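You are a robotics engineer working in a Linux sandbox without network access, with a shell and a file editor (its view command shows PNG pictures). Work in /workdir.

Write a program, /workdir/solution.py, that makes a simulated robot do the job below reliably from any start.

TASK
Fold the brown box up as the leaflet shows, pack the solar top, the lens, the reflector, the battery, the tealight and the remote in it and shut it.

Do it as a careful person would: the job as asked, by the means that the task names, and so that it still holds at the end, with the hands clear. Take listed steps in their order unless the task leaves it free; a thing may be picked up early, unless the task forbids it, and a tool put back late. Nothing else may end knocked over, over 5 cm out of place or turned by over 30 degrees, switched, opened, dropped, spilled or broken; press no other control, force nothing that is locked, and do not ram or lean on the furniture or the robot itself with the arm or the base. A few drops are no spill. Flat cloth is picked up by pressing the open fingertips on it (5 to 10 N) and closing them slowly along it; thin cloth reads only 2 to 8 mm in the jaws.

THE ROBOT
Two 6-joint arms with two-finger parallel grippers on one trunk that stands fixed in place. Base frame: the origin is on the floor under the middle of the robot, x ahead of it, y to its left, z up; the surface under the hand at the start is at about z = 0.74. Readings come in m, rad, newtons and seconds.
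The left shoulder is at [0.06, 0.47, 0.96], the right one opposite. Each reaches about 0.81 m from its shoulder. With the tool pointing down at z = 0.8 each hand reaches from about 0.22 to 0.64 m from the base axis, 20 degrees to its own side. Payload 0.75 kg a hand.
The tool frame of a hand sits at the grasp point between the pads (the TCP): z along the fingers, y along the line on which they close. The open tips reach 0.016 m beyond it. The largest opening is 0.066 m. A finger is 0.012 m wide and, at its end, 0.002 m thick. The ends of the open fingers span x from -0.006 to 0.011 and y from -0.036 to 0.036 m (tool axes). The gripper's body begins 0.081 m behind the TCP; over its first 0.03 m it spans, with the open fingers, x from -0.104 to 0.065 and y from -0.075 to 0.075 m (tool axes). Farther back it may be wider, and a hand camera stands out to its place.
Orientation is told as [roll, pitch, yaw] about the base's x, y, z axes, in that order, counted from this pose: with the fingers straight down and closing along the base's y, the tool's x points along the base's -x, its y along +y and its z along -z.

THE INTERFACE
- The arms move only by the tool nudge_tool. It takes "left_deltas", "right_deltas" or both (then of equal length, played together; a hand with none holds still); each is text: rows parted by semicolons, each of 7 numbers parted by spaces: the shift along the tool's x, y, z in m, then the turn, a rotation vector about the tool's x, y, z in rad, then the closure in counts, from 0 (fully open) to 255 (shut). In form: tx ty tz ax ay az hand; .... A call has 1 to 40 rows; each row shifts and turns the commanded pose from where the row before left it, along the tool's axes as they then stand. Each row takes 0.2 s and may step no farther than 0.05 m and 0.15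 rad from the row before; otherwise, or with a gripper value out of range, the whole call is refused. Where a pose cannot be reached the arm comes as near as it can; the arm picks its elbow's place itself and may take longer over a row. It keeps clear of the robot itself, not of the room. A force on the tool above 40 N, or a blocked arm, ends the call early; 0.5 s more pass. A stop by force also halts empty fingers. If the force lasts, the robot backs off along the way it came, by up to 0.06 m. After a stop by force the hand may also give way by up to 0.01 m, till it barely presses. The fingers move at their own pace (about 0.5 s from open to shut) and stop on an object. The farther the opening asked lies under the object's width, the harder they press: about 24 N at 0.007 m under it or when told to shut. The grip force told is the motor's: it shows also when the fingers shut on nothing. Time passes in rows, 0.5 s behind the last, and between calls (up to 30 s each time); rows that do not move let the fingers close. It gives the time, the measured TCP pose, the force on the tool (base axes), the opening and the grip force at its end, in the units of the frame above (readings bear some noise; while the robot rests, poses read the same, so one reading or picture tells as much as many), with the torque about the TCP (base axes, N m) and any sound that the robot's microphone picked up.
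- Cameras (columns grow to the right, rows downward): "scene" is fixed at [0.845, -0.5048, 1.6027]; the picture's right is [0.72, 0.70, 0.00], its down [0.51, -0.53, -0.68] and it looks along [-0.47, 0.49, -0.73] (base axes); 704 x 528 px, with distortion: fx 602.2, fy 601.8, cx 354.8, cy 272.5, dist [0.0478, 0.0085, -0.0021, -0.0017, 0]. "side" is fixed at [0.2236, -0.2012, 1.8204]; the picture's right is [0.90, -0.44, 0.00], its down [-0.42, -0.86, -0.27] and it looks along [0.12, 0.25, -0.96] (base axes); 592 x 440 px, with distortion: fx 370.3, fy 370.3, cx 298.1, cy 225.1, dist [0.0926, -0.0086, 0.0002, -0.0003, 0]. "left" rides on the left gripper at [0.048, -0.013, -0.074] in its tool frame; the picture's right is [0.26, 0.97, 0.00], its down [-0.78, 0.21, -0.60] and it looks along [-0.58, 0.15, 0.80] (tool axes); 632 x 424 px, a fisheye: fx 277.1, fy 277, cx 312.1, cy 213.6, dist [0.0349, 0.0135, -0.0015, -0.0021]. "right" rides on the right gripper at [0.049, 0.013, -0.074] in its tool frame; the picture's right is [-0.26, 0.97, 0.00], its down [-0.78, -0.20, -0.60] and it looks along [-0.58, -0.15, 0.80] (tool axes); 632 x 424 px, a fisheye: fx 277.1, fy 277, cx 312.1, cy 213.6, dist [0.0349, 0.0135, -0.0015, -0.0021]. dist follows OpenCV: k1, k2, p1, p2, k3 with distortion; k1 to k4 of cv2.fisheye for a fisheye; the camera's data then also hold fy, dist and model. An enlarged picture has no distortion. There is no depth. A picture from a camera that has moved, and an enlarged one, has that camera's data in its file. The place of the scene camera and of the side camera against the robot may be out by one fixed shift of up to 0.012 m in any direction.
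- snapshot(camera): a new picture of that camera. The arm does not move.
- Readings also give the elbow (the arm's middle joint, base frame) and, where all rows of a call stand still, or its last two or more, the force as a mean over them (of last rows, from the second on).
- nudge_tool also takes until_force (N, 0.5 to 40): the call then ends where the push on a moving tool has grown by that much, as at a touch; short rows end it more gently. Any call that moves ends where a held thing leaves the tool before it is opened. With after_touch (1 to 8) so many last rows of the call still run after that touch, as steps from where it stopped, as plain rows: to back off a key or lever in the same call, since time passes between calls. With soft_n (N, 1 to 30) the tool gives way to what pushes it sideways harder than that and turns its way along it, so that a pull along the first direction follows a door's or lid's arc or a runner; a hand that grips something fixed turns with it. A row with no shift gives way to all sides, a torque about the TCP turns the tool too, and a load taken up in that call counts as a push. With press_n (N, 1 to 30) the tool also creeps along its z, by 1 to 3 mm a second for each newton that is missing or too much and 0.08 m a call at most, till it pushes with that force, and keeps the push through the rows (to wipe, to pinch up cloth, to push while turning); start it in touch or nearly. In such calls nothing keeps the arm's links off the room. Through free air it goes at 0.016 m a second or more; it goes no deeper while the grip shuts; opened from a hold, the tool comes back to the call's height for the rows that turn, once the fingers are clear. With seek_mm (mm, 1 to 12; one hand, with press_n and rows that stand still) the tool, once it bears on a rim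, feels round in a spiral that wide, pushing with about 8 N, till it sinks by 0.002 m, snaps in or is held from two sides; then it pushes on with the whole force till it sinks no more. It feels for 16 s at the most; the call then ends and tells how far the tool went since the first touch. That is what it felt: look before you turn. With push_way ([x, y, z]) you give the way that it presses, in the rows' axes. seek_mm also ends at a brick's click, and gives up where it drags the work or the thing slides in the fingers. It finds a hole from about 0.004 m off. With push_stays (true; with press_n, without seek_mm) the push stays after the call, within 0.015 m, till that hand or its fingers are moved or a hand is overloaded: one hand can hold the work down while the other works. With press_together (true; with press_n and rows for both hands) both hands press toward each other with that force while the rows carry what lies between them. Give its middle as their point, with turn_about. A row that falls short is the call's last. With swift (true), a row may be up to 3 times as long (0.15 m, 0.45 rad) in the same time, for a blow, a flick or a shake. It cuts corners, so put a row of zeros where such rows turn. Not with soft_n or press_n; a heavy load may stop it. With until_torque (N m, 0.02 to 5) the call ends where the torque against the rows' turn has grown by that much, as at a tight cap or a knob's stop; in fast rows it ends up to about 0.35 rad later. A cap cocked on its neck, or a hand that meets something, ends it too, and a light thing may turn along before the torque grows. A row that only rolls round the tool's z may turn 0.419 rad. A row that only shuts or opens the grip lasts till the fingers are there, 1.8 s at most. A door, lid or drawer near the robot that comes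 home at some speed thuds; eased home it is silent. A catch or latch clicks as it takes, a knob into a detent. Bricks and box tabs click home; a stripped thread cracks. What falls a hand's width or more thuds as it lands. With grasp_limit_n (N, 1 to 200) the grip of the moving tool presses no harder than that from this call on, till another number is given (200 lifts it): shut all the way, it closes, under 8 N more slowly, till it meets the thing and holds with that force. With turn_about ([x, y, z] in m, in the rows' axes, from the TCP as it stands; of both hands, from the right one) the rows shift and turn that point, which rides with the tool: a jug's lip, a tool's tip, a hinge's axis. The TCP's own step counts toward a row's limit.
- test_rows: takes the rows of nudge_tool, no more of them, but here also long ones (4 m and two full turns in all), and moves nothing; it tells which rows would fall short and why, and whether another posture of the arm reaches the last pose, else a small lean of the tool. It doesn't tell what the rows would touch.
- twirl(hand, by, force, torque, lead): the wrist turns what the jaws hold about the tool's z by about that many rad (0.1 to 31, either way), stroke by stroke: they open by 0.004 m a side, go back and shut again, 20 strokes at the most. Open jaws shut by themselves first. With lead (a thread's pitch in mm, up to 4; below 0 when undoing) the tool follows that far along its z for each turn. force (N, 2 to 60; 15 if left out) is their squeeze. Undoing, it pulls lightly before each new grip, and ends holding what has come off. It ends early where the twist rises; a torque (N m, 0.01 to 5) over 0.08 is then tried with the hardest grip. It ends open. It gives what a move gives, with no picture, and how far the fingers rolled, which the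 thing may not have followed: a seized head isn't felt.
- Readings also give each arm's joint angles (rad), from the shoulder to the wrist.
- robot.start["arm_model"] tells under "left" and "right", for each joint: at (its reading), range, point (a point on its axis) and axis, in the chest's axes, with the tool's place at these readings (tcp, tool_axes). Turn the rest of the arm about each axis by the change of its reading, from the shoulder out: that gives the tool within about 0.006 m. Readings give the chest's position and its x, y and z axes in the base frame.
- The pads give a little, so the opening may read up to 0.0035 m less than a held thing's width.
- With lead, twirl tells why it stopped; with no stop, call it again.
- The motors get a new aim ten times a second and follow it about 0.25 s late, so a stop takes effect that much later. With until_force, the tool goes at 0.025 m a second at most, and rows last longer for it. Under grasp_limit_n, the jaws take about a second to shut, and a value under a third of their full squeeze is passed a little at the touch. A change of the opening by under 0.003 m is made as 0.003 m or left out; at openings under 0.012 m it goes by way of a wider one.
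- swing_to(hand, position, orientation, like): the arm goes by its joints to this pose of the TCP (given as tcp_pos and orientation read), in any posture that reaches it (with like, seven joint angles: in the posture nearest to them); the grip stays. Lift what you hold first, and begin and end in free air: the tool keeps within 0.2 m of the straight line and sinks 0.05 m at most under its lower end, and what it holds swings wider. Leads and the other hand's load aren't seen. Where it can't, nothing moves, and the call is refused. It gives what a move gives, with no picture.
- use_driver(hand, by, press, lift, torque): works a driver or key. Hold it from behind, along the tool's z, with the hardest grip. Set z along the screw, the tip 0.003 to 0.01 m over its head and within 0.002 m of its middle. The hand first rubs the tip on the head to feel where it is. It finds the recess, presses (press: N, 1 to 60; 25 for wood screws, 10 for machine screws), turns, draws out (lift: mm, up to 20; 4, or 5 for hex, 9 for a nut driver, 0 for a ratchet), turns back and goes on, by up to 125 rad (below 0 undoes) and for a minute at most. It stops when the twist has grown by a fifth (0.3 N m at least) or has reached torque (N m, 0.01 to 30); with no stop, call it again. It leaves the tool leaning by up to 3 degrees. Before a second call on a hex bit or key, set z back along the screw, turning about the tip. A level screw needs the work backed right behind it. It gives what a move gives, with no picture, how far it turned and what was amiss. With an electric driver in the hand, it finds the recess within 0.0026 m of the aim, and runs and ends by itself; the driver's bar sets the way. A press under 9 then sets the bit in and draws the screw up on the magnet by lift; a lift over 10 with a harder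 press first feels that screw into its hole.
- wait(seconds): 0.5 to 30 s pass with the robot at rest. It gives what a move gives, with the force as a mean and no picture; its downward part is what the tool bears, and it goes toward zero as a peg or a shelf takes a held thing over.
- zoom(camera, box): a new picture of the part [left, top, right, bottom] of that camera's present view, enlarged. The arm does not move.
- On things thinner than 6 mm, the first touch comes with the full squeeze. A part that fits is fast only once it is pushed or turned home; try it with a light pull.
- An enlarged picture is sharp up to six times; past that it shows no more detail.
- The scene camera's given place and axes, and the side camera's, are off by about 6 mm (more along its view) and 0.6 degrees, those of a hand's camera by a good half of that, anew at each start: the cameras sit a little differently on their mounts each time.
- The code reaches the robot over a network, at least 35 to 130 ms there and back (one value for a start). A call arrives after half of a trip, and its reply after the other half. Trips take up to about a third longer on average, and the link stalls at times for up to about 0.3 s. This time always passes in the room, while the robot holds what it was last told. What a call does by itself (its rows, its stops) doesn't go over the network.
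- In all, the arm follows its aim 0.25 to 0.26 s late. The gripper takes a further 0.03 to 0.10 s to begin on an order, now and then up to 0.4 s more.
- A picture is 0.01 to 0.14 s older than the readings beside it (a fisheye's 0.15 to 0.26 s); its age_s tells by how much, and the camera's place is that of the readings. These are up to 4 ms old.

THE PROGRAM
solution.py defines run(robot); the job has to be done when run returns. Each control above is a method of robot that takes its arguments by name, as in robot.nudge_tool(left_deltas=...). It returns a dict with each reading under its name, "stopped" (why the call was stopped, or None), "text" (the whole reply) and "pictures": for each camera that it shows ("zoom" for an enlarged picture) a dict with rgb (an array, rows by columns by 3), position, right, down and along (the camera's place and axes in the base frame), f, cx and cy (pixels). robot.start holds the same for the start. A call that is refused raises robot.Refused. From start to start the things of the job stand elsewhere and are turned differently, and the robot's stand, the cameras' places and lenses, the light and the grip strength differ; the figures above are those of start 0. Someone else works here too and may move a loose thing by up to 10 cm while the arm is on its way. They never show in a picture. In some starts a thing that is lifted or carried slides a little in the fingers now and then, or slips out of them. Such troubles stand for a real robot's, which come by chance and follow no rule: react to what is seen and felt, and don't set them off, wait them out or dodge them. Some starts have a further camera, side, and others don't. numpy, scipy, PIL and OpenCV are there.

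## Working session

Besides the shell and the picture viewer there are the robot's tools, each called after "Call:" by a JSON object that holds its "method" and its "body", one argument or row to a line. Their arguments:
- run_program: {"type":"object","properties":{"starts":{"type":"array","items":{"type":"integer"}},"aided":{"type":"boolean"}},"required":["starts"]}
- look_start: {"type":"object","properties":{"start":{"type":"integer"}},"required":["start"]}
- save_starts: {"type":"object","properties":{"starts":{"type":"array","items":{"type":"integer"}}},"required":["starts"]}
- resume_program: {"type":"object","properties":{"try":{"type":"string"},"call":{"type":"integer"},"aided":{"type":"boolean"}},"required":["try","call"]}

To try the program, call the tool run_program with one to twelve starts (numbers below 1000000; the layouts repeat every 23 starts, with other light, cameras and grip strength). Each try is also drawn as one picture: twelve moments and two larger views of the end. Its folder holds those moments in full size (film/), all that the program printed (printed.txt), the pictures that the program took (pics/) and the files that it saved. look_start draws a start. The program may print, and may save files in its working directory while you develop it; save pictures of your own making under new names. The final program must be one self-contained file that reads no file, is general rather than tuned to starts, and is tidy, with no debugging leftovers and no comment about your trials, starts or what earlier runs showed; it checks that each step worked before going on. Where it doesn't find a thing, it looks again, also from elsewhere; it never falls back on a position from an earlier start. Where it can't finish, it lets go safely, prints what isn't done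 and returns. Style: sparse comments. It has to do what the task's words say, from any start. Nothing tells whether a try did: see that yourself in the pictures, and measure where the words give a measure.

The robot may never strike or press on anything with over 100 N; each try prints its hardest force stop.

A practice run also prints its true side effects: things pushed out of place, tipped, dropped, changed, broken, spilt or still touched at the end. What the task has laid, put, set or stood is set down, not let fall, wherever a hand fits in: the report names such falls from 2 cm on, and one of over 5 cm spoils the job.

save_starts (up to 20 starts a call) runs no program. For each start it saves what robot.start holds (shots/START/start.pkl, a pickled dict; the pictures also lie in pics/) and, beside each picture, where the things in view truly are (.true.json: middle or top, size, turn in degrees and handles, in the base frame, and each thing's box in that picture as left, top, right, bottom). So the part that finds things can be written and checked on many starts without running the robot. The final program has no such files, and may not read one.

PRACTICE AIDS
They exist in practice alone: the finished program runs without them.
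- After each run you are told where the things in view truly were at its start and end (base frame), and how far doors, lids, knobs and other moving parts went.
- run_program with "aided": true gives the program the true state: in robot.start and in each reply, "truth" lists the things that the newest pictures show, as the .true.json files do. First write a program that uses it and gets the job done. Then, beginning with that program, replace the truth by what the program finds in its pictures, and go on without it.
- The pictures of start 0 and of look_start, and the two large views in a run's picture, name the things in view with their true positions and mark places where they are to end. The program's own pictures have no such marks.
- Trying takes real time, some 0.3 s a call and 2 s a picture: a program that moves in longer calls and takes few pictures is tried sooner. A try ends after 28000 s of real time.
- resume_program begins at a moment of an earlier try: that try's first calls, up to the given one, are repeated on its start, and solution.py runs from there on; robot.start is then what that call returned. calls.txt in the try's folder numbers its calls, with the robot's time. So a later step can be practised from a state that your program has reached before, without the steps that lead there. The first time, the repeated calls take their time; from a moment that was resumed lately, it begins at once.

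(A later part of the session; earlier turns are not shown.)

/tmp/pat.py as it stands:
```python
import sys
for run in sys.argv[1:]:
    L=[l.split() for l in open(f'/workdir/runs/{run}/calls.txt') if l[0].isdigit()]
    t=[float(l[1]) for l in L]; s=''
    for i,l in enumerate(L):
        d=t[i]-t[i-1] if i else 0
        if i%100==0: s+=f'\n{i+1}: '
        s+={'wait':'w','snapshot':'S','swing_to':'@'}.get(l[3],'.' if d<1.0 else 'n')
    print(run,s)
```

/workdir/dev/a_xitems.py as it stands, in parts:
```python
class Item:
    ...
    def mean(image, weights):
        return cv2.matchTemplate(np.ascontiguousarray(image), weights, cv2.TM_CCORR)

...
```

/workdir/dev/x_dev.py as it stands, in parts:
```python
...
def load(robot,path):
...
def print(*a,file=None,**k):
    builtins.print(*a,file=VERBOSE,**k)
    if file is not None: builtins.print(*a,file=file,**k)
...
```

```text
truly, at the start (base frame, m): brown box middle [0.449, -0.04, 0.741], turned -160.0 degrees; solar top middle [0.374, 0.242, 0.75], turned 1.0 degrees; brown box inside top [0.449, -0.041, 0.743], turned -160.0 degrees; lens middle [0.371, 0.324, 0.751], turned 13.0 degrees; reflector middle [0.459, 0.262, 0.752], turned -3.0 degrees; battery middle [0.444, 0.36, 0.748], turned -7.0 degrees; tealight middle [0.564, 0.19, 0.753], turned -6.0 degrees; remote middle [0.562, 0.337, 0.748], turned -11.0 degrees; brown box right front ear middle [0.284, 0.041, 0.741], turned to -0.0 degrees (shut 90.0, open 0.0); brown box right side middle [0.329, -0.083, 0.741], turned to 0.0 degrees (shut 90.0, open 0.0); brown box front wall middle [0.403, 0.085, 0.741], turned to -0.0 degrees (shut 90.0, open 0.0); brown box wall top middle [0.394, 0.112, 0.741], turned to -0.0 degrees (shut 90.0, open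 0.0); brown box inner wall middle [0.384, 0.138, 0.741], turned to 0.0 degrees (shut 90.0, open 0.0); brown box right back ear middle [0.375, -0.207, 0.741], turned to 0.0 degrees (shut 90.0, open 0.0); brown box back wall middle [0.494, -0.164, 0.741], turned to -0.0 degrees (shut 90.0, open 0.0); brown box left front ear middle [0.523, 0.128, 0.741], turned to -0.0 degrees (shut 90.0, open 0.0)
truly, at the end (base frame, m): brown box middle [0.4, 0.199, 0.741], turned -178.0 degrees; solar top middle [0.445, 0.14, 0.753], turned -27.0 degrees; brown box inside top [0.4, 0.197, 0.743], turned -178.0 degrees; lens middle [0.364, 0.136, 0.754], turned -16.0 degrees; reflector middle [0.443, 0.197, 0.755], turned -28.0 degrees; battery middle [0.363, 0.197, 0.751], turned -90.0 degrees; tealight middle [0.359, 0.253, 0.756], turned -33.0 degrees; remote middle [0.442, 0.258, 0.751], turned -87.0 degrees; brown box right front ear middle [0.324, 0.299, 0.767], turned to 89.6 degrees (shut 90.0, open 0.0); brown box right side middle [0.299, 0.195, 0.767], turned to 90.1 degrees (shut 90.0, open 0.0); brown box right lid wing middle [0.305, 0.191, 0.772], turned to 93.9 degrees (shut 90.0, open 0.0); brown box wall top middle [0.396, 0.302, 0.793], turned to 88.8 degrees (shut 90.0, open 0.0); brown box lid flap middle [0.397, 0.294, 0.771], turned to 87.2 degrees (shut 90.0, open 0.0); brown box inner wall middle [0.396, 0.298, 0.768], turned to 90.4 degrees (shut 90.0, open 0.0); brown box front wall middle [0.396, 0.305, 0.767], turned to 89.4 degrees (shut 90.0, open 0.0); brown box lid middle [0.4, 0.191, 0.792], turned to 92.5 degrees (shut 90.0, open 0.0)
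truly, parts that move: brown box right front ear turns from 90 (shut) to 0 (open) degrees: -0 at the start, -54.1 to 155.8 on the way, 89.6 at the end; brown box right side turns from 90 (shut) to 0 (open) degrees: 0 at the start, -0.1 to 153.4 on the way, 90.1 at the end; brown box front wall turns from 90 (shut) to 0 (open) degrees: -0 at the start, -0.1 to 90.9 on the way, 89.4 at the end; brown box wall top turns from 90 (shut) to 0 (open) degrees: -0 at the start, -0 to 97 on the way, 88.8 at the end; brown box inner wall turns from 90 (shut) to 0 (open) degrees: 0 at the start, 0 to 110.4 on the way, 90.4 at the end; brown box right back ear turns from 90 (shut) to 0 (open) degrees: 0 at the start, -54.1 to 158.9 on the way, 89.5 at the end; brown box back wall turns from 90 (shut) to 0 (open) degrees: -0 at the start, -3.1 to 90.5 on the way, 87.6 at the end; brown box left front ear turns from 90 (shut) to 0 (open) degrees: -0 at the start, -64.8 to 158.6 on the way, 89.6 at the end
The box is folded, packed and shut.

start 127: the program ran to its end; ended at 1688 s after 790 calls; force stops 0; side effects: none; picture: runs/081_start127/film.png
truly, at the start (base frame, m): brown box middle [0.426, -0.06, 0.741], turned -170.0 degrees; solar top middle [0.374, 0.211, 0.75], turned 6.0 degrees; brown box inside top [0.426, -0.061, 0.743], turned -170.0 degrees; lens middle [0.293, 0.24, 0.751], turned 7.0 degrees; reflector middle [0.479, 0.223, 0.752], turned -28.0 degrees; battery middle [0.452, 0.295, 0.748], turned 18.0 degrees; tealight middle [0.547, 0.243, 0.753], turned -6.0 degrees; remote middle [0.644, 0.225, 0.748], turned 11.0 degrees; brown box inner wall middle [0.392, 0.127, 0.741], turned to 0.0 degrees (shut 90.0, open 0.0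); brown box wall top middle [0.397, 0.099, 0.741], turned to -0.0 degrees (shut 90.0, open 0.0); brown box right side middle [0.301, -0.082, 0.741], turned to 0.0 degrees (shut 90.0, open 0.0); brown box front wall middle [0.402, 0.071, 0.741], turned to -0.0 degrees (shut 90.0, open 0.0); brown box left front ear middle [0.527, 0.094, 0.741], turned to -0.0 degrees (shut 90.0, open 0.0); brown box right front ear middle [0.277, 0.048, 0.741], turned to -0.0 degrees (shut 90.0, open 0.0); brown box right back ear middle [0.325, -0.212, 0.741], turned to 0.0 degrees (shut 90.0, open 0.0); brown box back wall middle [0.45, -0.19, 0.741], turned to -0.0 degrees (shut 90.0, open 0.0)
truly, at the end (base frame, m): brown box middle [0.404, 0.2, 0.741], turned 179.0 degrees; solar top middle [0.445, 0.138, 0.753], turned -39.0 degrees; brown box inside top [0.404, 0.198, 0.743], turned 179.0 degrees; lens middle [0.366, 0.139, 0.754], turned -8.0 degrees; reflector middle [0.444, 0.195, 0.755], turned -44.0 degrees; battery middle [0.364, 0.203, 0.751], turned 88.0 degrees; tealight middle [0.366, 0.255, 0.756], turned -51.0 degrees; remote middle [0.446, 0.258, 0.751], turned -91.0 degrees; brown box right front ear middle [0.333, 0.304, 0.767], turned to 89.6 degrees (shut 90.0, open 0.0); brown box right side middle [0.303, 0.201, 0.767], turned to 90.0 degrees (shut 90.0, open 0.0); brown box right lid wing middle [0.31, 0.198, 0.772], turned to 96.7 degrees (shut 90.0, open 0.0); brown box wall top middle [0.406, 0.304, 0.793], turned to 89.8 degrees (shut 90.0, open 0.0); brown box lid flap middle [0.406, 0.295, 0.77], turned to 87.0 degrees (shut 90.0, open 0.0); brown box inner wall middle [0.406, 0.3, 0.767], turned to 89.4 degrees (shut 90.0, open 0.0); brown box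 lid middle [0.404, 0.193, 0.792], turned to 92.7 degrees (shut 90.0, open 0.0); brown box front wall middle [0.406, 0.307, 0.767], turned to 89.4 degrees (shut 90.0, open 0.0)
truly, parts that move: brown box inner wall turns from 90 (shut) to 0 (open) degrees: 0 at the start, 0 to 109.5 on the way, 89.4 at the end; brown box wall top turns from 90 (shut) to 0 (open) degrees: -0 at the start, -0 to 98.2 on the way, 89.8 at the end; brown box right side turns from 90 (shut) to 0 (open) degrees: 0 at the start, 0 to 152.6 on the way, 90 at the end; brown box front wall turns from 90 (shut) to 0 (open) degrees: -0 at the start, -0.1 to 90.7 on the way, 89.4 at the end; brown box left front ear turns from 90 (shut) to 0 (open) degrees: -0 at the start, -71.3 to 157.8 on the way, 89.6 at the end; brown box right front ear turns from 90 (shut) to 0 (open) degrees: -0 at the start, -51.6 to 156.4 on the way, 89.6 at the end; brown box right back ear turns from 90 (shut) to 0 (open) degrees: 0 at the start, -51.5 to 155.2 on the way, 89.5 at the end; brown box back wall turns from 90 (shut) to 0 (open) degrees: -0 at the start, -3.1 to 90.5 on the way, 87.6 at the end
The box is folded, packed and shut.

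start 128: the program ran to its end; ended at 1782 s after 814 calls; force stops 0; side effects: none; picture: runs/081_start128/film.png
truly, at the start (base frame, m): brown box middle [0.434, -0.043, 0.741], turned -156.0 degrees; solar top middle [0.34, 0.212, 0.75], turned 16.0 degrees; brown box inside top [0.434, -0.044, 0.743], turned -156.0 degrees; lens middle [0.308, 0.296, 0.751], turned -15.0 degrees; reflector middle [0.447, 0.241, 0.752], turned 12.0 degrees; battery middle [0.435, 0.347, 0.748], turned 5.0 degrees; tealight middle [0.541, 0.195, 0.753], turned 31.0 degrees; remote middle [0.514, 0.377, 0.748], turned -11.0 degrees; brown box right front ear middle [0.264, 0.027, 0.741], turned to -0.0 degrees (shut 90.0, open 0.0); brown box right side middle [0.317, -0.094, 0.741], turned to 0.0 degrees (shut 90.0, open 0.0); brown box front wall middle [0.38, 0.078, 0.741], turned to -0.0 degrees (shut 90.0, open 0.0); brown box wall top middle [0.368, 0.105, 0.741], turned to -0.0 degrees (shut 90.0, open 0.0); brown box inner wall middle [0.357, 0.13, 0.741], turned to 0.0 degrees (shut 90.0, open 0.0); stock carton middle [0.485, 0.645, 0.765], turned -91.0 degrees; brown box right back ear middle [0.371, -0.215, 0.741], turned to 0.0 degrees (shut 90.0, open 0.0); brown box left front ear middle [0.496, 0.13, 0.741], turned to -0.0 degrees (shut 90.0, open 0.0)
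truly, at the end (base frame, m): brown box middle [0.407, 0.194, 0.741], turned -180.0 degrees; solar top middle [0.447, 0.132, 0.753], turned 17.0 degrees; brown box inside top [0.407, 0.192, 0.743], turned -180.0 degrees; lens middle [0.367, 0.132, 0.754], turned -45.0 degrees; reflector middle [0.447, 0.189, 0.755], turned -33.0 degrees; battery middle [0.367, 0.192, 0.751], turned -90.0 degrees; tealight middle [0.368, 0.249, 0.756], turned 1.0 degrees; remote middle [0.447, 0.25, 0.751], turned -89.0 degrees; brown box right front ear middle [0.334, 0.297, 0.767], turned to 89.6 degrees (shut 90.0, open 0.0); brown box right side middle [0.306, 0.193, 0.767], turned to 89.8 degrees (shut 90.0, open 0.0); brown box right lid wing middle [0.312, 0.19, 0.771], turned to 94.2 degrees (shut 90.0, open 0.0); brown box wall top middle [0.406, 0.297, 0.793], turned to 88.5 degrees (shut 90.0, open 0.0); brown box lid flap middle [0.407, 0.289, 0.77], turned to 86.9 degrees (shut 90.0, open 0.0); brown box inner wall middle [0.407, 0.294, 0.768], turned to 90.7 degrees (shut 90.0, open 0.0); brown box lid middle [0.407, 0.187, 0.792], turned to 92.8 degrees (shut 90.0, open 0.0); brown box front wall middle [0.406, 0.301, 0.767], turned to 89.4 degrees (shut 90.0, open 0.0)
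truly, parts that move: brown box right front ear turns from 90 (shut) to 0 (open) degrees: -0 at the start, -55.2 to 158.4 on the way, 89.6 at the end; brown box right side turns from 90 (shut) to 0 (open) degrees: 0 at the start, -0.1 to 153.7 on the way, 89.8 at the end; brown box front wall turns from 90 (shut) to 0 (open) degrees: -0 at the start, -0.1 to 91.2 on the way, 89.4 at the end; brown box wall top turns from 90 (shut) to 0 (open) degrees: -0 at the start, -0 to 96.2 on the way, 88.5 at the end; brown box inner wall turns from 90 (shut) to 0 (open) degrees: 0 at the start, 0 to 109.8 on the way, 90.7 at the end; brown box right back ear turns from 90 (shut) to 0 (open) degrees: 0 at the start, -55.2 to 153.6 on the way, 89.5 at the end; brown box left front ear turns from 90 (shut) to 0 (open) degrees: -0 at the start, -27.9 to 152 on the way, 89.6 at the end; brown box right lid wing turns from 90 (shut) to 0 (open) degrees: 0 at the start, 0 to 172 on the way, 94.2 at the end
The box is folded, packed and shut.

start 129: the program ran to its end; ended at 1031 s after 468 calls; force stops 1, the hardest at 40 N; side effects: none; picture: runs/081_start129/film.png
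truly, at the start (base frame, m): brown box middle [0.416, -0.064, 0.741], turned 174.0 degrees; solar top middle [0.357, 0.218, 0.75], turned -3.0 degrees; brown box inside top [0.415, -0.065, 0.743], turned 174.0 degrees; lens middle [0.341, 0.322, 0.751], turned -23.0 degrees; reflector middle [0.449, 0.211, 0.752], turned -23.0 degrees; battery middle [0.442, 0.337, 0.748], turned 18.0 degrees; tealight middle [0.519, 0.215, 0.753], turned 7.0 degrees; remote middle [0.642, 0.23, 0.748], turned -4.0 degrees; brown box right side middle [0.289, -0.049, 0.741], turned to 0.0 degrees (shut 90.0, open 0.0); brown box right front ear middle [0.304, 0.082, 0.741], turned to -0.0 degrees (shut 90.0, open 0.0); brown box front wall middle [0.43, 0.068, 0.741], turned to -0.0 degrees (shut 90.0, open 0.0); brown box right back ear middle [0.275, -0.18, 0.741], turned to 0.0 degrees (shut 90.0, open 0.0); brown box wall top middle [0.434, 0.096, 0.741], turned to -0.0 degrees (shut 90.0, open 0.0); brown box inner wall middle [0.437, 0.125, 0.741], turned to 0.0 degrees (shut 90.0, open 0.0); brown box back wall middle [0.401, -0.195, 0.741], turned to -0.0 degrees (shut 90.0, open 0.0); brown box left side middle [0.542, -0.078, 0.741], turned to 0.0 degrees (shut 90.0, open 0.0)
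truly, at the end (base frame, m): brown box middle [0.416, -0.095, 0.741], turned -180.0 degrees; solar top middle [0.357, 0.218, 0.75], turned -3.0 degrees; brown box inside top [0.416, -0.097, 0.743], turned -180.0 degrees; lens middle [0.341, 0.322, 0.751], turned -23.0 degrees; reflector middle [0.449, 0.211, 0.752], turned -23.0 degrees; battery middle [0.442, 0.337, 0.748], turned 18.0 degrees; tealight middle [0.519, 0.215, 0.753], turned 7.0 degrees; remote middle [0.642, 0.23, 0.748], turned -4.0 degrees; brown box right front ear middle [0.339, 0.009, 0.771], turned to 86.8 degrees (shut 90.0, open 0.0); brown box inner wall middle [0.416, 0.02, 0.798], turned to 71.9 degrees (shut 90.0, open 0.0); brown box wall top middle [0.415, 0.043, 0.785], turned to 33.6 degrees (shut 90.0, open 0.0); brown box right lid wing middle [0.301, -0.359, 0.742], turned to 0.9 degrees (shut 90.0, open 0.0); brown box right side middle [0.311, -0.096, 0.767], turned to 81.2 degrees (shut 90.0, open 0.0); brown box front wall middle [0.415, 0.027, 0.762], turned to 51.8 degrees (shut 90.0, open 0.0); brown box lid middle [0.418, -0.355, 0.741], turned to -0.0 degrees (shut 90.0, open 0.0); brown box lid flap middle [0.419, -0.477, 0.742], turned to 0.5 degrees (shut 90.0, open 0.0)
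truly, parts that move: brown box right side turns from 90 (shut) to 0 (open) degrees: 0 at the start, 0 to 145.9 on the way, 81.2 at the end; brown box right front ear turns from 90 (shut) to 0 (open) degrees: -0 at the start, -29.1 to 146.3 on the way, 86.8 at the end; brown box front wall turns from 90 (shut) to 0 (open) degrees: -0 at the start, -0.1 to 91.5 on the way, 51.8 at the end; brown box right back ear turns from 90 (shut) to 0 (open) degrees: 0 at the start, -29.1 to 146.5 on the way, 86 at the end; brown box wall top turns from 90 (shut) to 0 (open) degrees: -0 at the start, -0 to 59.7 on the way, 33.6 at the end; brown box inner wall turns from 90 (shut) to 0 (open) degrees: 0 at the start, 0 to 122.4 on the way, 71.9 at the end; brown box back wall turns from 90 (shut) to 0 (open) degrees: -0 at the start, -3.1 to 12.5 on the way, 0 at the end; brown box left side turns from 90 (shut) to 0 (open) degrees: 0 at the start, 0 to 156.4 on the way, 88.1 at the end
Stopped: folding the front wall did not work. Not done: fold and lock the front wall, pack the things, fold the wings and the flap, shut the lid

start 130: the program ran to its end; ended at 1791 s after 867 calls; force stops 2, the hardest at 40 N; side effects: none; picture: runs/081_start130/film.png
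truly, at the start (base frame, m): brown box middle [0.478, 0.006, 0.741], turned 165.0 degrees; solar top middle [0.34, 0.224, 0.75], turned -26.0 degrees; brown box inside top [0.478, 0.004, 0.743], turned 165.0 degrees; lens middle [0.344, 0.304, 0.751], turned 9.0 degrees; reflector middle [0.421, 0.277, 0.752], turned 16.0 degrees; battery middle [0.445, 0.345, 0.748], turned 6.0 degrees; tealight middle [0.522, 0.266, 0.753], turned -15.0 degrees; remote middle [0.535, 0.35, 0.748], turned 33.0 degrees; brown box right back ear middle [0.321, -0.087, 0.741], turned to 0.0 degrees (shut 90.0, open 0.0); brown box right side middle [0.355, 0.04, 0.741], turned to 0.0 degrees (shut 90.0, open 0.0); brown box back wall middle [0.443, -0.122, 0.741], turned to -0.0 degrees (shut 90.0, open 0.0); brown box right lid wing middle [0.295, -0.216, 0.741], turned to 0.0 degrees (shut 90.0, open 0.0); brown box right front ear middle [0.391, 0.167, 0.741], turned to -0.0 degrees (shut 90.0, open 0.0); brown box inner wall middle [0.528, 0.189, 0.741], turned to 0.0 degrees (shut 90.0, open 0.0); brown box wall top middle [0.521, 0.161, 0.741], turned to -0.0 degrees (shut 90.0, open 0.0); brown box lid middle [0.409, -0.244, 0.741], turned to 0.0 degrees (shut 90.0, open 0.0)
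truly, at the end (base frame, m): brown box middle [0.411, 0.201, 0.741], turned 178.0 degrees; solar top middle [0.451, 0.138, 0.753], turned -43.0 degrees; brown box inside top [0.411, 0.199, 0.743], turned 178.0 degrees; lens middle [0.367, 0.137, 0.754], turned -23.0 degrees; reflector middle [0.449, 0.189, 0.755], turned -1.0 degrees; battery middle [0.372, 0.199, 0.751], turned -94.0 degrees; tealight middle [0.372, 0.253, 0.756], turned -62.0 degrees; remote middle [0.452, 0.25, 0.751], turned -94.0 degrees; brown box right front ear middle [0.343, 0.307, 0.767], turned to 89.6 degrees (shut 90.0, open 0.0); brown box right side middle [0.31, 0.204, 0.767], turned to 90.1 degrees (shut 90.0, open 0.0); brown box right lid wing middle [0.316, 0.2, 0.772], turned to 95.0 degrees (shut 90.0, open 0.0); brown box wall top middle [0.415, 0.304, 0.793], turned to 87.5 degrees (shut 90.0, open 0.0); brown box lid flap middle [0.415, 0.296, 0.771], turned to 87.1 degrees (shut 90.0, open 0.0); brown box inner wall middle [0.415, 0.301, 0.768], turned to 91.7 degrees (shut 90.0, open 0.0); brown box lid middle [0.411, 0.194, 0.792], turned to 92.6 degrees (shut 90.0, open 0.0); brown box front wall middle [0.415, 0.308, 0.767], turned to 89.4 degrees (shut 90.0, open 0.0)
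truly, parts that move: brown box right back ear turns from 90 (shut) to 0 (open) degrees: 0 at the start, -49.9 to 154.2 on the way, 89.5 at the end; brown box right side turns from 90 (shut) to 0 (open) degrees: 0 at the start, -0.1 to 152.2 on the way, 90.1 at the end; brown box back wall turns from 90 (shut) to 0 (open) degrees: -0 at the start, -3.1 to 90.5 on the way, 87.6 at the end; brown box right lid wing turns from 90 (shut) to 0 (open) degrees: 0 at the start, 0 to 170.4 on the way, 95 at the end; brown box right front ear turns from 90 (shut) to 0 (open) degrees: -0 at the start, -49.9 to 155.1 on the way, 89.6 at the end; brown box inner wall turns from 90 (shut) to 0 (open) degrees: 0 at the start, 0 to 109.8 on the way, 91.7 at the end; brown box wall top turns from 90 (shut) to 0 (open) degrees: -0 at the start, -0 to 98.1 on the way, 87.5 at the end; brown box lid turns from 90 (shut) to 0 (open) degrees: 0 at the start, -5.1 to 92.6 on the way, 92.6 at the end
The box is folded, packed and shut.

start 131: the program ran to its end; ended at 1721 s after 802 calls; force stops 0; side effects: none; picture: runs/081_start131/film.png
truly, at the start (base frame, m): brown box middle [0.466, -0.024, 0.741], turned 172.0 degrees; solar top middle [0.293, 0.24, 0.75], turned -34.0 degrees; brown box inside top [0.466, -0.025, 0.743], turned 172.0 degrees; lens middle [0.26, 0.328, 0.751], turned -10.0 degrees; reflector middle [0.415, 0.322, 0.752], turned -10.0 degrees; battery middle [0.406, 0.404, 0.748], turned 17.0 degrees; tealight middle [0.53, 0.291, 0.753], turned 41.0 degrees; remote middle [0.521, 0.371, 0.748], turned -7.0 degrees; brown box right side middle [0.34, -0.006, 0.741], turned to 0.0 degrees (shut 90.0, open 0.0); brown box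 right front ear middle [0.359, 0.125, 0.741], turned to -0.0 degrees (shut 90.0, open 0.0); brown box right back ear middle [0.322, -0.136, 0.741], turned to 0.0 degrees (shut 90.0, open 0.0); brown box front wall middle [0.485, 0.107, 0.741], turned to -0.0 degrees (shut 90.0, open 0.0); brown box wall top middle [0.489, 0.136, 0.741], turned to -0.0 degrees (shut 90.0, open 0.0); brown box inner wall middle [0.493, 0.164, 0.741], turned to 0.0 degrees (shut 90.0, open 0.0); brown box back wall middle [0.448, -0.155, 0.741], turned to -0.0 degrees (shut 90.0, open 0.0); stock carton middle [0.435, 0.695, 0.765], turned -91.0 degrees
truly, at the end (base frame, m): brown box middle [0.405, 0.2, 0.741], turned 177.0 degrees; solar top middle [0.442, 0.138, 0.753], turned -18.0 degrees; brown box inside top [0.405, 0.198, 0.743], turned 177.0 degrees; lens middle [0.362, 0.143, 0.754], turned 16.0 degrees; reflector middle [0.445, 0.189, 0.755], turned -44.0 degrees; battery middle [0.364, 0.203, 0.751], turned -93.0 degrees; tealight middle [0.368, 0.254, 0.756], turned -8.0 degrees; remote middle [0.451, 0.252, 0.751], turned -93.0 degrees; brown box right side middle [0.303, 0.205, 0.767], turned to 90.1 degrees (shut 90.0, open 0.0); brown box right lid wing middle [0.31, 0.201, 0.771], turned to 97.3 degrees (shut 90.0, open 0.0); brown box wall top middle [0.41, 0.303, 0.793], turned to 88.6 degrees (shut 90.0, open 0.0); brown box lid middle [0.404, 0.193, 0.791], turned to 93.0 degrees (shut 90.0, open 0.0); brown box lid flap middle [0.409, 0.295, 0.769], turned to 86.8 degrees (shut 90.0, open 0.0); brown box inner wall middle [0.41, 0.3, 0.768], turned to 90.6 degrees (shut 90.0, open 0.0); brown box front wall middle [0.41, 0.307, 0.767], turned to 89.4 degrees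 (shut 90.0, open 0.0); brown box right back ear middle [0.327, 0.1, 0.767], turned to 89.5 degrees (shut 90.0, open 0.0)
truly, parts that move: brown box right side turns from 90 (shut) to 0 (open) degrees: 0 at the start, 0 to 154.2 on the way, 90.1 at the end; brown box right front ear turns from 90 (shut) to 0 (open) degrees: -0 at the start, -56.9 to 156.6 on the way, 89.6 at the end; brown box right back ear turns from 90 (shut) to 0 (open) degrees: 0 at the start, -56.9 to 156.8 on the way, 89.5 at the end; brown box front wall turns from 90 (shut) to 0 (open) degrees: -0 at the start, -0.1 to 90.7 on the way, 89.4 at the end; brown box wall top turns from 90 (shut) to 0 (open) degrees: -0 at the start, -0 to 98.2 on the way, 88.6 at the end; brown box inner wall turns from 90 (shut) to 0 (open) degrees: 0 at the start, 0 to 110.1 on the way, 90.6 at the end; brown box back wall turns from 90 (shut) to 0 (open) degrees: -0 at the start, -3.1 to 90.5 on the way, 87.6 at the end; brown box lid flap turns from 90 (shut) to 0 (open) degrees: 0 at the start, 0 to 105.7 on the way, 86.8 at the end
The box is folded, packed and shut.

start 132: the program ran to its end; ended at 1833 s after 871 calls; force stops 7, the hardest at 43 N; side effects: none; picture: runs/081_start132/film.png
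truly, at the start (base frame, m): brown box middle [0.39, -0.06, 0.741], turned -154.0 degrees; solar top middle [0.317, 0.252, 0.75], turned -1.0 degrees; brown box inside top [0.391, -0.062, 0.743], turned -154.0 degrees; lens middle [0.291, 0.403, 0.751], turned -30.0 degrees; reflector middle [0.481, 0.204, 0.752], turned -30.0 degrees; battery middle [0.4, 0.375, 0.748], turned -4.0 degrees; tealight middle [0.468, 0.363, 0.753], turned -13.0 degrees; remote middle [0.555, 0.349, 0.748], turned -1.0 degrees; brown box front wall middle [0.332, 0.059, 0.741], turned to -0.0 degrees (shut 90.0, open 0.0); brown box right front ear middle [0.218, 0.003, 0.741], turned to -0.0 degrees (shut 90.0, open 0.0); brown box wall top middle [0.319, 0.084, 0.741], turned to -0.0 degrees (shut 90.0, open 0.0); brown box inner wall middle [0.307, 0.11, 0.741], turned to 0.0 degrees (shut 90.0, open 0.0); brown box right side middle [0.276, -0.116, 0.741], turned to 0.0 degrees (shut 90.0, open 0.0); brown box left front ear middle [0.446, 0.114, 0.741], turned to -0.0 degrees (shut 90.0, open 0.0); brown box left side middle [0.504, -0.005, 0.741], turned to 0.0 degrees (shut 90.0, open 0.0); brown box back wall middle [0.448, -0.179, 0.741], turned to -0.0 degrees (shut 90.0, open 0.0)
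truly, at the end (base frame, m): brown box middle [0.437, 0.267, 0.741], turned 174.0 degrees; solar top middle [0.468, 0.215, 0.753], turned -2.0 degrees; brown box inside top [0.436, 0.265, 0.743], turned 174.0 degrees; lens middle [0.395, 0.221, 0.754], turned -130.0 degrees; reflector middle [0.479, 0.264, 0.755], turned -51.0 degrees; battery middle [0.398, 0.281, 0.751], turned -96.0 degrees; tealight middle [0.401, 0.33, 0.756], turned -64.0 degrees; remote middle [0.485, 0.328, 0.751], turned -94.0 degrees; brown box right lid wing middle [0.334, 0.185, 0.878], turned to 98.8 degrees (shut 90.0, open 0.0); brown box right side middle [0.336, 0.277, 0.767], turned to 90.2 degrees (shut 90.0, open 0.0); brown box right back ear middle [0.354, 0.172, 0.767], turned to 90.6 degrees (shut 90.0, open 0.0); brown box lid flap middle [0.43, 0.201, 0.983], turned to 58.8 degrees (shut 90.0, open 0.0); brown box lid middle [0.425, 0.155, 0.88], turned to 53.6 degrees (shut 90.0, open 0.0); brown box right front ear middle [0.376, 0.377, 0.767], turned to 89.6 degrees (shut 90.0, open 0.0); brown box wall top middle [0.447, 0.37, 0.793], turned to 87.9 degrees (shut 90.0, open 0.0); brown box back wall middle [0.424, 0.145, 0.762], turned to 51.2 degrees (shut 90.0, open 0.0)
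truly, parts that move: brown box front wall turns from 90 (shut) to 0 (open) degrees: -0 at the start, -0.1 to 91.1 on the way, 89.4 at the end; brown box right front ear turns from 90 (shut) to 0 (open) degrees: -0 at the start, -37.6 to 154.6 on the way, 89.6 at the end; brown box wall top turns from 90 (shut) to 0 (open) degrees: -0 at the start, -0 to 98.1 on the way, 87.9 at the end; brown box inner wall turns from 90 (shut) to 0 (open) degrees: 0 at the start, 0 to 109.5 on the way, 91.3 at the end; brown box right side turns from 90 (shut) to 0 (open) degrees: 0 at the start, 0 to 149 on the way, 90.2 at the end; brown box left front ear turns from 90 (shut) to 0 (open) degrees: -0 at the start, -34.4 to 153.3 on the way, 89.6 at the end; brown box left side turns from 90 (shut) to 0 (open) degrees: 0 at the start, 0 to 148.3 on the way, 90.8 at the end; brown box back wall turns from 90 (shut) to 0 (open) degrees: -0 at the start, -3.1 to 90.8 on the way, 51.2 at the end
Stopped: shutting the lid did not work. Not done: shut the lid

start 133: the program ran to its end; ended at 1700 s after 814 calls; force stops 0; side effects: none; picture: runs/081_start133/film.png
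truly, at the start (base frame, m): brown box middle [0.394, -0.047, 0.741], turned -164.0 degrees; solar top middle [0.32, 0.232, 0.75], turned 19.0 degrees; brown box inside top [0.394, -0.048, 0.743], turned -164.0 degrees; lens middle [0.349, 0.335, 0.751], turned 10.0 degrees; reflector middle [0.436, 0.27, 0.752], turned -8.0 degrees; battery middle [0.455, 0.358, 0.748], turned -16.0 degrees; tealight middle [0.568, 0.214, 0.753], turned 12.0 degrees; remote middle [0.509, 0.286, 0.748], turned -9.0 degrees; brown box right front ear middle [0.235, 0.045, 0.741], turned to -0.0 degrees (shut 90.0, open 0.0); brown box right side middle [0.272, -0.082, 0.741], turned to 0.0 degrees (shut 90.0, open 0.0); brown box front wall middle [0.357, 0.081, 0.741], turned to -0.0 degrees (shut 90.0, open 0.0); brown box wall top middle [0.349, 0.108, 0.741], turned to -0.0 degrees (shut 90.0, open 0.0); brown box inner wall middle [0.341, 0.136, 0.741], turned to 0.0 degrees (shut 90.0, open 0.0); brown box right back ear middle [0.309, -0.208, 0.741], turned to 0.0 degrees (shut 90.0, open 0.0); brown box left front ear middle [0.479, 0.116, 0.741], turned to -0.0 degrees (shut 90.0, open 0.0); brown box back wall middle [0.431, -0.174, 0.741], turned to -0.0 degrees (shut 90.0, open 0.0)
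truly, at the end (base frame, m): brown box middle [0.399, 0.195, 0.741], turned 179.0 degrees; solar top middle [0.436, 0.133, 0.753], turned 2.0 degrees; brown box inside top [0.399, 0.193, 0.743], turned 179.0 degrees; lens middle [0.362, 0.137, 0.754], turned -21.0 degrees; reflector middle [0.444, 0.187, 0.755], turned -25.0 degrees; battery middle [0.359, 0.199, 0.751], turned -91.0 degrees; tealight middle [0.359, 0.249, 0.756], turned -19.0 degrees; remote middle [0.441, 0.249, 0.751], turned -92.0 degrees; brown box right side middle [0.297, 0.197, 0.767], turned to 89.3 degrees (shut 90.0, open 0.0); brown box right lid wing middle [0.305, 0.193, 0.772], turned to 98.2 degrees (shut 90.0, open 0.0); brown box right front ear middle [0.329, 0.3, 0.767], turned to 89.6 degrees (shut 90.0, open 0.0); brown box wall top middle [0.401, 0.298, 0.793], turned to 88.0 degrees (shut 90.0, open 0.0); brown box lid flap middle [0.401, 0.29, 0.77], turned to 87.0 degrees (shut 90.0, open 0.0); brown box lid middle [0.399, 0.188, 0.792], turned to 92.7 degrees (shut 90.0, open 0.0); brown box inner wall middle [0.401, 0.295, 0.768], turned to 91.2 degrees (shut 90.0, open 0.0); brown box front wall middle [0.402, 0.302, 0.767], turned to 89.4 degrees (shut 90.0, open 0.0)
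truly, parts that move: brown box right front ear turns from 90 (shut) to 0 (open) degrees: -0 at the start, -27.9 to 152.9 on the way, 89.6 at the end; brown box right side turns from 90 (shut) to 0 (open) degrees: 0 at the start, -0.1 to 146.8 on the way, 89.3 at the end; brown box front wall turns from 90 (shut) to 0 (open) degrees: -0 at the start, -0.1 to 91 on the way, 89.4 at the end; brown box wall top turns from 90 (shut) to 0 (open) degrees: -0 at the start, -0 to 96.4 on the way, 88 at the end; brown box inner wall turns from 90 (shut) to 0 (open) degrees: 0 at the start, -0.1 to 110.1 on the way, 91.2 at the end; brown box right back ear turns from 90 (shut) to 0 (open) degrees: 0 at the start, -27.9 to 152.4 on the way, 89.5 at the end; brown box left front ear turns from 90 (shut) to 0 (open) degrees: -0 at the start, -61.9 to 158.4 on the way, 89.6 at the end; brown box back wall turns from 90 (shut) to 0 (open) degrees: -0 at the start, -3.2 to 90.5 on the way, 87.6 at the end
The box is folded, packed and shut.
```

```bash
cd /workdir; python3 /tmp/pat.py 081_start129 081_start132 | tail -12; sed -n '/^def roll_front/,/^def pinch/p' dev/a_fold.py
```

```text
301: nnnnnnwnwnwnnn.nnnnnnwnwnwnnnnwSSnn.nnnnwSSnn..nnnnnwnnnnnwSSnnn.nnnn...nnnnnnnnnnnnnnnnnnnwnnnnnnnn
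401: nnnwSSnnnnnn..nnnnnnnwnnnnn.nnnnnwSSnnnnnn..nnnnnnnwnnnnnnnnnnnwSSnn
081_start132 
1: .n@@nwSnwSnwSnwSnwSnwSnwSnwSnnwSnwSnwSnwSnwSnwSnwSnwSnnwSSnnn...nnnnwSSnn....nnnnwSSnnnnnnn...nnnnnn
101: nwnnnnnnwSSnn.nnnnwSSnnn..nnn..n..nnnnnnnwnnnnnnwSSnn..nnnnwSSnnnnnn....n.....nnn.nnn.nnnnnnnnw.wnwn
201: nnnnwSSnn.nnnnwSSnnn.nnnn.n..nnnn.nn.nnnnnnnnnwnwnwnnnnnwSSnn...nnnnwSSnn.nnnnnnnnnwnwnwnnn.nnnnnnwn
301: wnwnnnnwSSnnnnnnnnnnnwnwnwnnn....nnnnnnwnwnwnnnnwSSnn...nnnnnwSSnn.nnnnnwnnnnnwSSnnn.nnnnn..nnnnnnnn
401: nnnnnnnnnnnw.nnnnnnnnnn@@wSSnn....nnnnwSSnn.nnnnwSSnwSnn...wSn..nnwSn....nnnwSnnwSnn..wSnnnwSn....nn
501: nn.wSnnnwSn.nnnnn..wSnnnwSn.nnnn.wSn.nnwSnnnnn....wSn..nnwSn..nnnwSSnn....nn.nnwSSnnnn.nnnnnnnn....n
601: nnw.wnnnnwSSnnnn....nnn....nnn.nnnnnnnnnn.nnw.wnwnnnnnwSSnnnnnnn.nnnnn.nnnwnwnnnnwSSnnn.nnnnnnn.nnnn
701: nn.nn.nn.wnwnwnnnnwSSnnnn..nnn.nnnnn....nnn.nn.nnnwnwnwnnnnwSSnnnn..nnnnnnnnnwnnnnwSSnwSSnnnnnnnnnnn
801: nnnnnnnnnnnnn.nnnnwnnnn@@wSSnwSSnnnnnnnnnnnnnnnnnn.nnnnwnnnn@@wSSnwSSnn
def roll_front(rig, B, shape):
    """Raises the front wall and rolls the inner wall down over the ears with one finger, while the other comes to back the wall."""
    arm, H = rig.left, B @ hinge(-.01, .1065, 90)
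    hold = Hold(rig, rig.right, B, (.055, -.005), 38).press()
    sprung = sum(shape) > 120
    first = (90, 100, 13) if sprung else (max(shape[0], 8), *shape[1:])
    later = (40, 11, 9), (90, 11, 9), (90, 13, 12), (90, 100, 13), (90, 90, 90)
    start = sum(first)
    stages = np.array([first, *(stage for stage in later if sum(stage) > start + 15)])

    def place(angle):
        wall, top, _ = (np.interp(angle, stages.sum(1), column) for column in stages.T)
        edge = .051 * polar(wall) + .007 * polar(wall + top) + .049 * polar(angle) - CARD / 2 * polar(angle + 90)
        face = polar(max(angle, 84))
        return edge - face * (min(.012, edge[2] / face[2]) if angle < 90 else np.interp(angle, [215, 240], [.012, .005]))

    def grip(angle):
        tilt = np.interp(angle, [140, 160, 180, 200, 230], [32, 25, 12, 0, -7])
        R, outer = stance(arm, H, np.interp(angle, [40, 160], [0, 25]), tilt)
        backing = (np.interp(angle, [160, 190, 230], [.014, .002, -.001]) - place(max(angle, 160))[0]) / np.cos(np.radians(tilt))
        gap = backing * np.interp(angle, [70, 130], [0, 1])
        return R, corner(-outer, gap + np.interp(angle, [150, 200], [.004, 0])), gap

    def tool(angle, off=0 * X):
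        R, point, _ = grip(angle)
        return tool_at(R, apply(H, place(angle) + off), point)

    if sprung:
        push_upright(rig, H)
    else:
        rig.travel({arm: (shift(0, 0, .09) @ tool(start, .01 * X), 0)})
        rig.land(arm, tool(start, .01 * X))
    rig.move({arm: [(tool(start), grip(start)[2])]}, step=.004)
    bias, angle = 0 * X, start
    for goal in range(int(start) // 15 * 15 + 15, 241, 15):
        ways = {arm: [], hold.arm: []}
        for angle in np.linspace(angle, goal, 4)[1:]:
            way = polar(max(angle + 90, 155))
            force = way * np.interp(angle, [8, 50, 110, 115, 200, 210], [1.5, 3.5, 3.5, 7, 8, 9]) / (way @ polar(angle + 90))
            force = H[:3, :3] @ np.minimum(force, [0, 0, np.inf]) * ((angle - 200) / 40 if sprung else 1)
            ways[arm].append((arm.pushing(tool(angle, bias), force, grip(angle)[1]), grip(angle)[2]))
            ways[hold.arm].append(hold.against(force))
        if not rig.move(ways, step=.006):
            rig.move({arm: [shift(0, 0, .07) @ arm.now]})
            break
        miss = apply(inv(H) @ arm.now, grip(angle)[1]) - place(angle)
        bias = bias - .6 * miss
        note(rig, f' a {angle:.0f} e {1000*miss[[0,2]]} b {1000*bias[[0,2]]} gap {1000*grip(angle)[2]:.0f} {1000*arm.opening:.0f}', 'wall|lid|inner')
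    else:
        lock_front(rig, H, hold)
    hold.release()


def push_upright(rig, H):
    """Stands a front wall that has sprung back up again with the outer finger, the other one high over the inner wall."""
    arm = rig.left
    R, outer = stance(arm, H, 5, 45)
    point = corner(outer, OPEN)
    before, upright = (tool_at(R, apply(H, [x, 0, .024]), point) for x in (.045, .002))
    rig.travel({arm: (shift(0, 0, .08) @ before, OPEN)})
    rig.move({arm: [before]}, step=.015)
    rig.settle([arm], .002)
    rig.move({arm: [arm.pushing(upright, -6 * H[:3, 0], point)]}, step=.005)
    note(rig, ' upright', 'wall|lid|inner')


def lock_front(rig, H, hold):
    """Squeezes the foot of the inner wall past its dead centre and lets the tabs find their slots."""
    arm = rig.left
    R, outer = stance(arm, H, 25, -5)

    def go(x, z, gap, closure, down):
        point = corner(-outer, gap)
        T = arm.pushing(tool_at(R, apply(H, [x, 0, z]), point), -down * Z, point)
        rig.move({arm: [(T, closure), T], hold.arm: [hold.against(0 * Z)]}, step=.004)
        note(rig, f' lock {1000*apply(inv(H)@arm.now,corner(-outer,arm.opening))[[0,2]]} gap {1000*arm.opening:.1f}', 'fwall|top|inner')

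    go(-.031, .0015, .033, .033, 8)
    go(-.0135, .007, .016, 0, 0)
    rig.call('wait', seconds=3)
    for closure, down in (0, 0), (0, 8), (.005, 8), (.008, 8), (.011, 8), (.014, 8):
        go(-.0095, .007, .009, closure, down)
    let_go(rig, arm, arm.now)


def seat_front(rig, B):
    """Squeezes the foot of the inner wall and eases off again, while the other hand presses the tabs down."""
    left, right = rig.arms
    T = tool_at(stance(right, B @ hinge(0, .1, 205), 10, 43)[0], apply(B, [-.08, .0995, .054]))
    held = take_front(rig, B, .072, .011)
    rig.travel({right: (shift(0, -.1, .06) @ T, 0)})
    note(rig, f' pinched {1000*left.opening:.1f}', 'fwall|top|inner')
    rig.move({right: [shift(0, 0, .02) @ T, shift(0, 0, .006) @ T]}, step=.015)
    rig.settle([right], .0015)
    rig.move({right: [right.pushing(T, -16 * Z)] * 2}, step=.004)
    note(rig, f' pressed {1000*apply(inv(B),right.tip())}', 'fwall|top|inner')
    for closure in .005, .008, .011, .014:
        rig.move({left: [(held, closure), held]})
        note(rig, f' gap {1000*left.opening:.1f}', 'fwall|top|inner')
    rig.move({right: [shift(0, 0, .005) @ T, shift(0, 0, .02) @ T, shift(0, -.1, .06) @ T]}, step=.015)
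    let_go(rig, left, held)


def press_front(rig, B):
    """Presses on the wall's top to send the tabs home."""
    arm = rig.left
    T = tool_at(stance(arm, B @ hinge(0, .1, 180), 0, 28)[0], apply(B, [0, .0995, .053]))
    rig.travel({arm: (shift(0, 0, .06) @ T, 0)})
    rig.move({arm: [shift(0, 0, .006) @ T]}, step=.015)
    rig.settle([arm], .0015)
    rig.move({arm: [arm.pushing(T, -15 * Z)] * 3}, step=.004)
    rig.move({arm: [shift(0, 0, .005) @ T]}, step=.008)
    rig.move({arm: [shift(0, 0, .07) @ T]})
    note(rig, ' re-pressed', 'fwall|top|inner')


def pinch(rig, arm, T):
```

View /workdir/runs/081_start129/film.png

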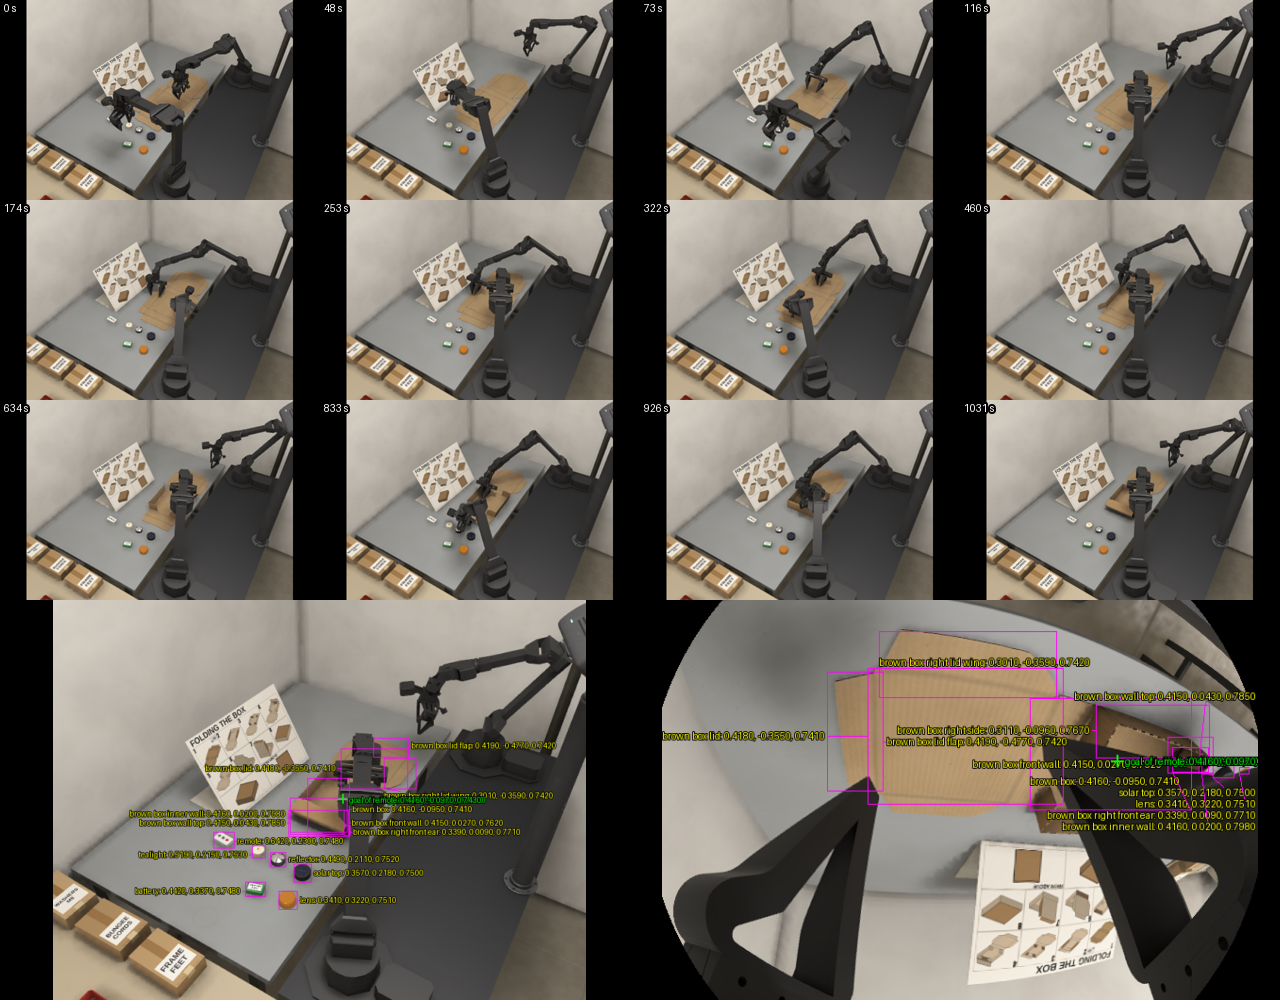

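```bash
cd /workdir; python3 - <<'EOF'
import pickle,glob,numpy as np
rows=[]
for f in sorted(glob.glob('/workdir/runs/0[78][02490]*/log.pkl')):
    L=[e for e in pickle.load(open(f,'rb')) if e['what']=='survey' and 'angles' in e]
    for s,t in ('near','right'),('far','left'):
        a=[(e['angles'][f'{s} side'],e['truth'][f'brown box {t} side']['now']) for e in L if e['tag']==f'folding the {s} side up']
        b=[(e['angles'][f'{s} side'],e['truth'][f'brown box {t} side']['now']) for e in L if e['tag']=='creasing the front wall' and e['angles']['front wall']<30]
        if a and b: rows.append((a[-1][1],a[-1][0],b[0][1],b[0][0],len(a),s,f.split('/')[3]))
rows.sort(); A=np.array([r[:4] for r in rows])
print(len(rows),'est-true',(A[:,1]-A[:,0]).mean().round(1),(A[:,1]-A[:,0]).std().round(1),'later est-true',(A[:,3]-A[:,2]).mean().round(1),(A[:,3]-A[:,2]).std().round(1),'pct',np.percentile(A[:,0],[10,25,50,75,100]))
for r in rows[:9]: print(*[round(v,1) if isinstance(v,float) else v for v in r])
EOF
sed -n '/^def fold_side/,/^def fold_ears/p' dev/a_fold.py
```

```text
68 est-true 0.1 0.2 later est-true 0.7 0.4 pct [83.7   85.275 87.2   90.425 93.6  ]
81.9 81.8 88.9 89.9 1 near 072_start56
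82.5 82.4 89.9 90.7 1 near 080_start119
82.6 82.6 90.4 91.5 1 near 080_start118
82.8 82.5 88.9 90.0 1 near 079_start105
83.2 83.0 90.0 91.1 1 near 074_start60
83.3 83.2 88.9 90.0 1 near 074_start59
83.7 83.8 89.8 91.0 1 near 080_start109
83.7 83.8 90.0 91.2 1 near 080_start121
83.7 83.9 89.9 90.9 1 near 070_start52
def fold_side(rig, B, sx, start, top):
    holder, arm = rig.arms[::sx]
    hold = Hold(rig, holder, B, (-sx * .065, -.01), 33).press()
    Fold(rig, arm, B @ hinge(sx * .1015, -.005, 90 - 90 * sx), .05, start).hover().touch().push(hold, top)
    hold.release()


def fold_ears(rig, B, sy, ears, top):
```

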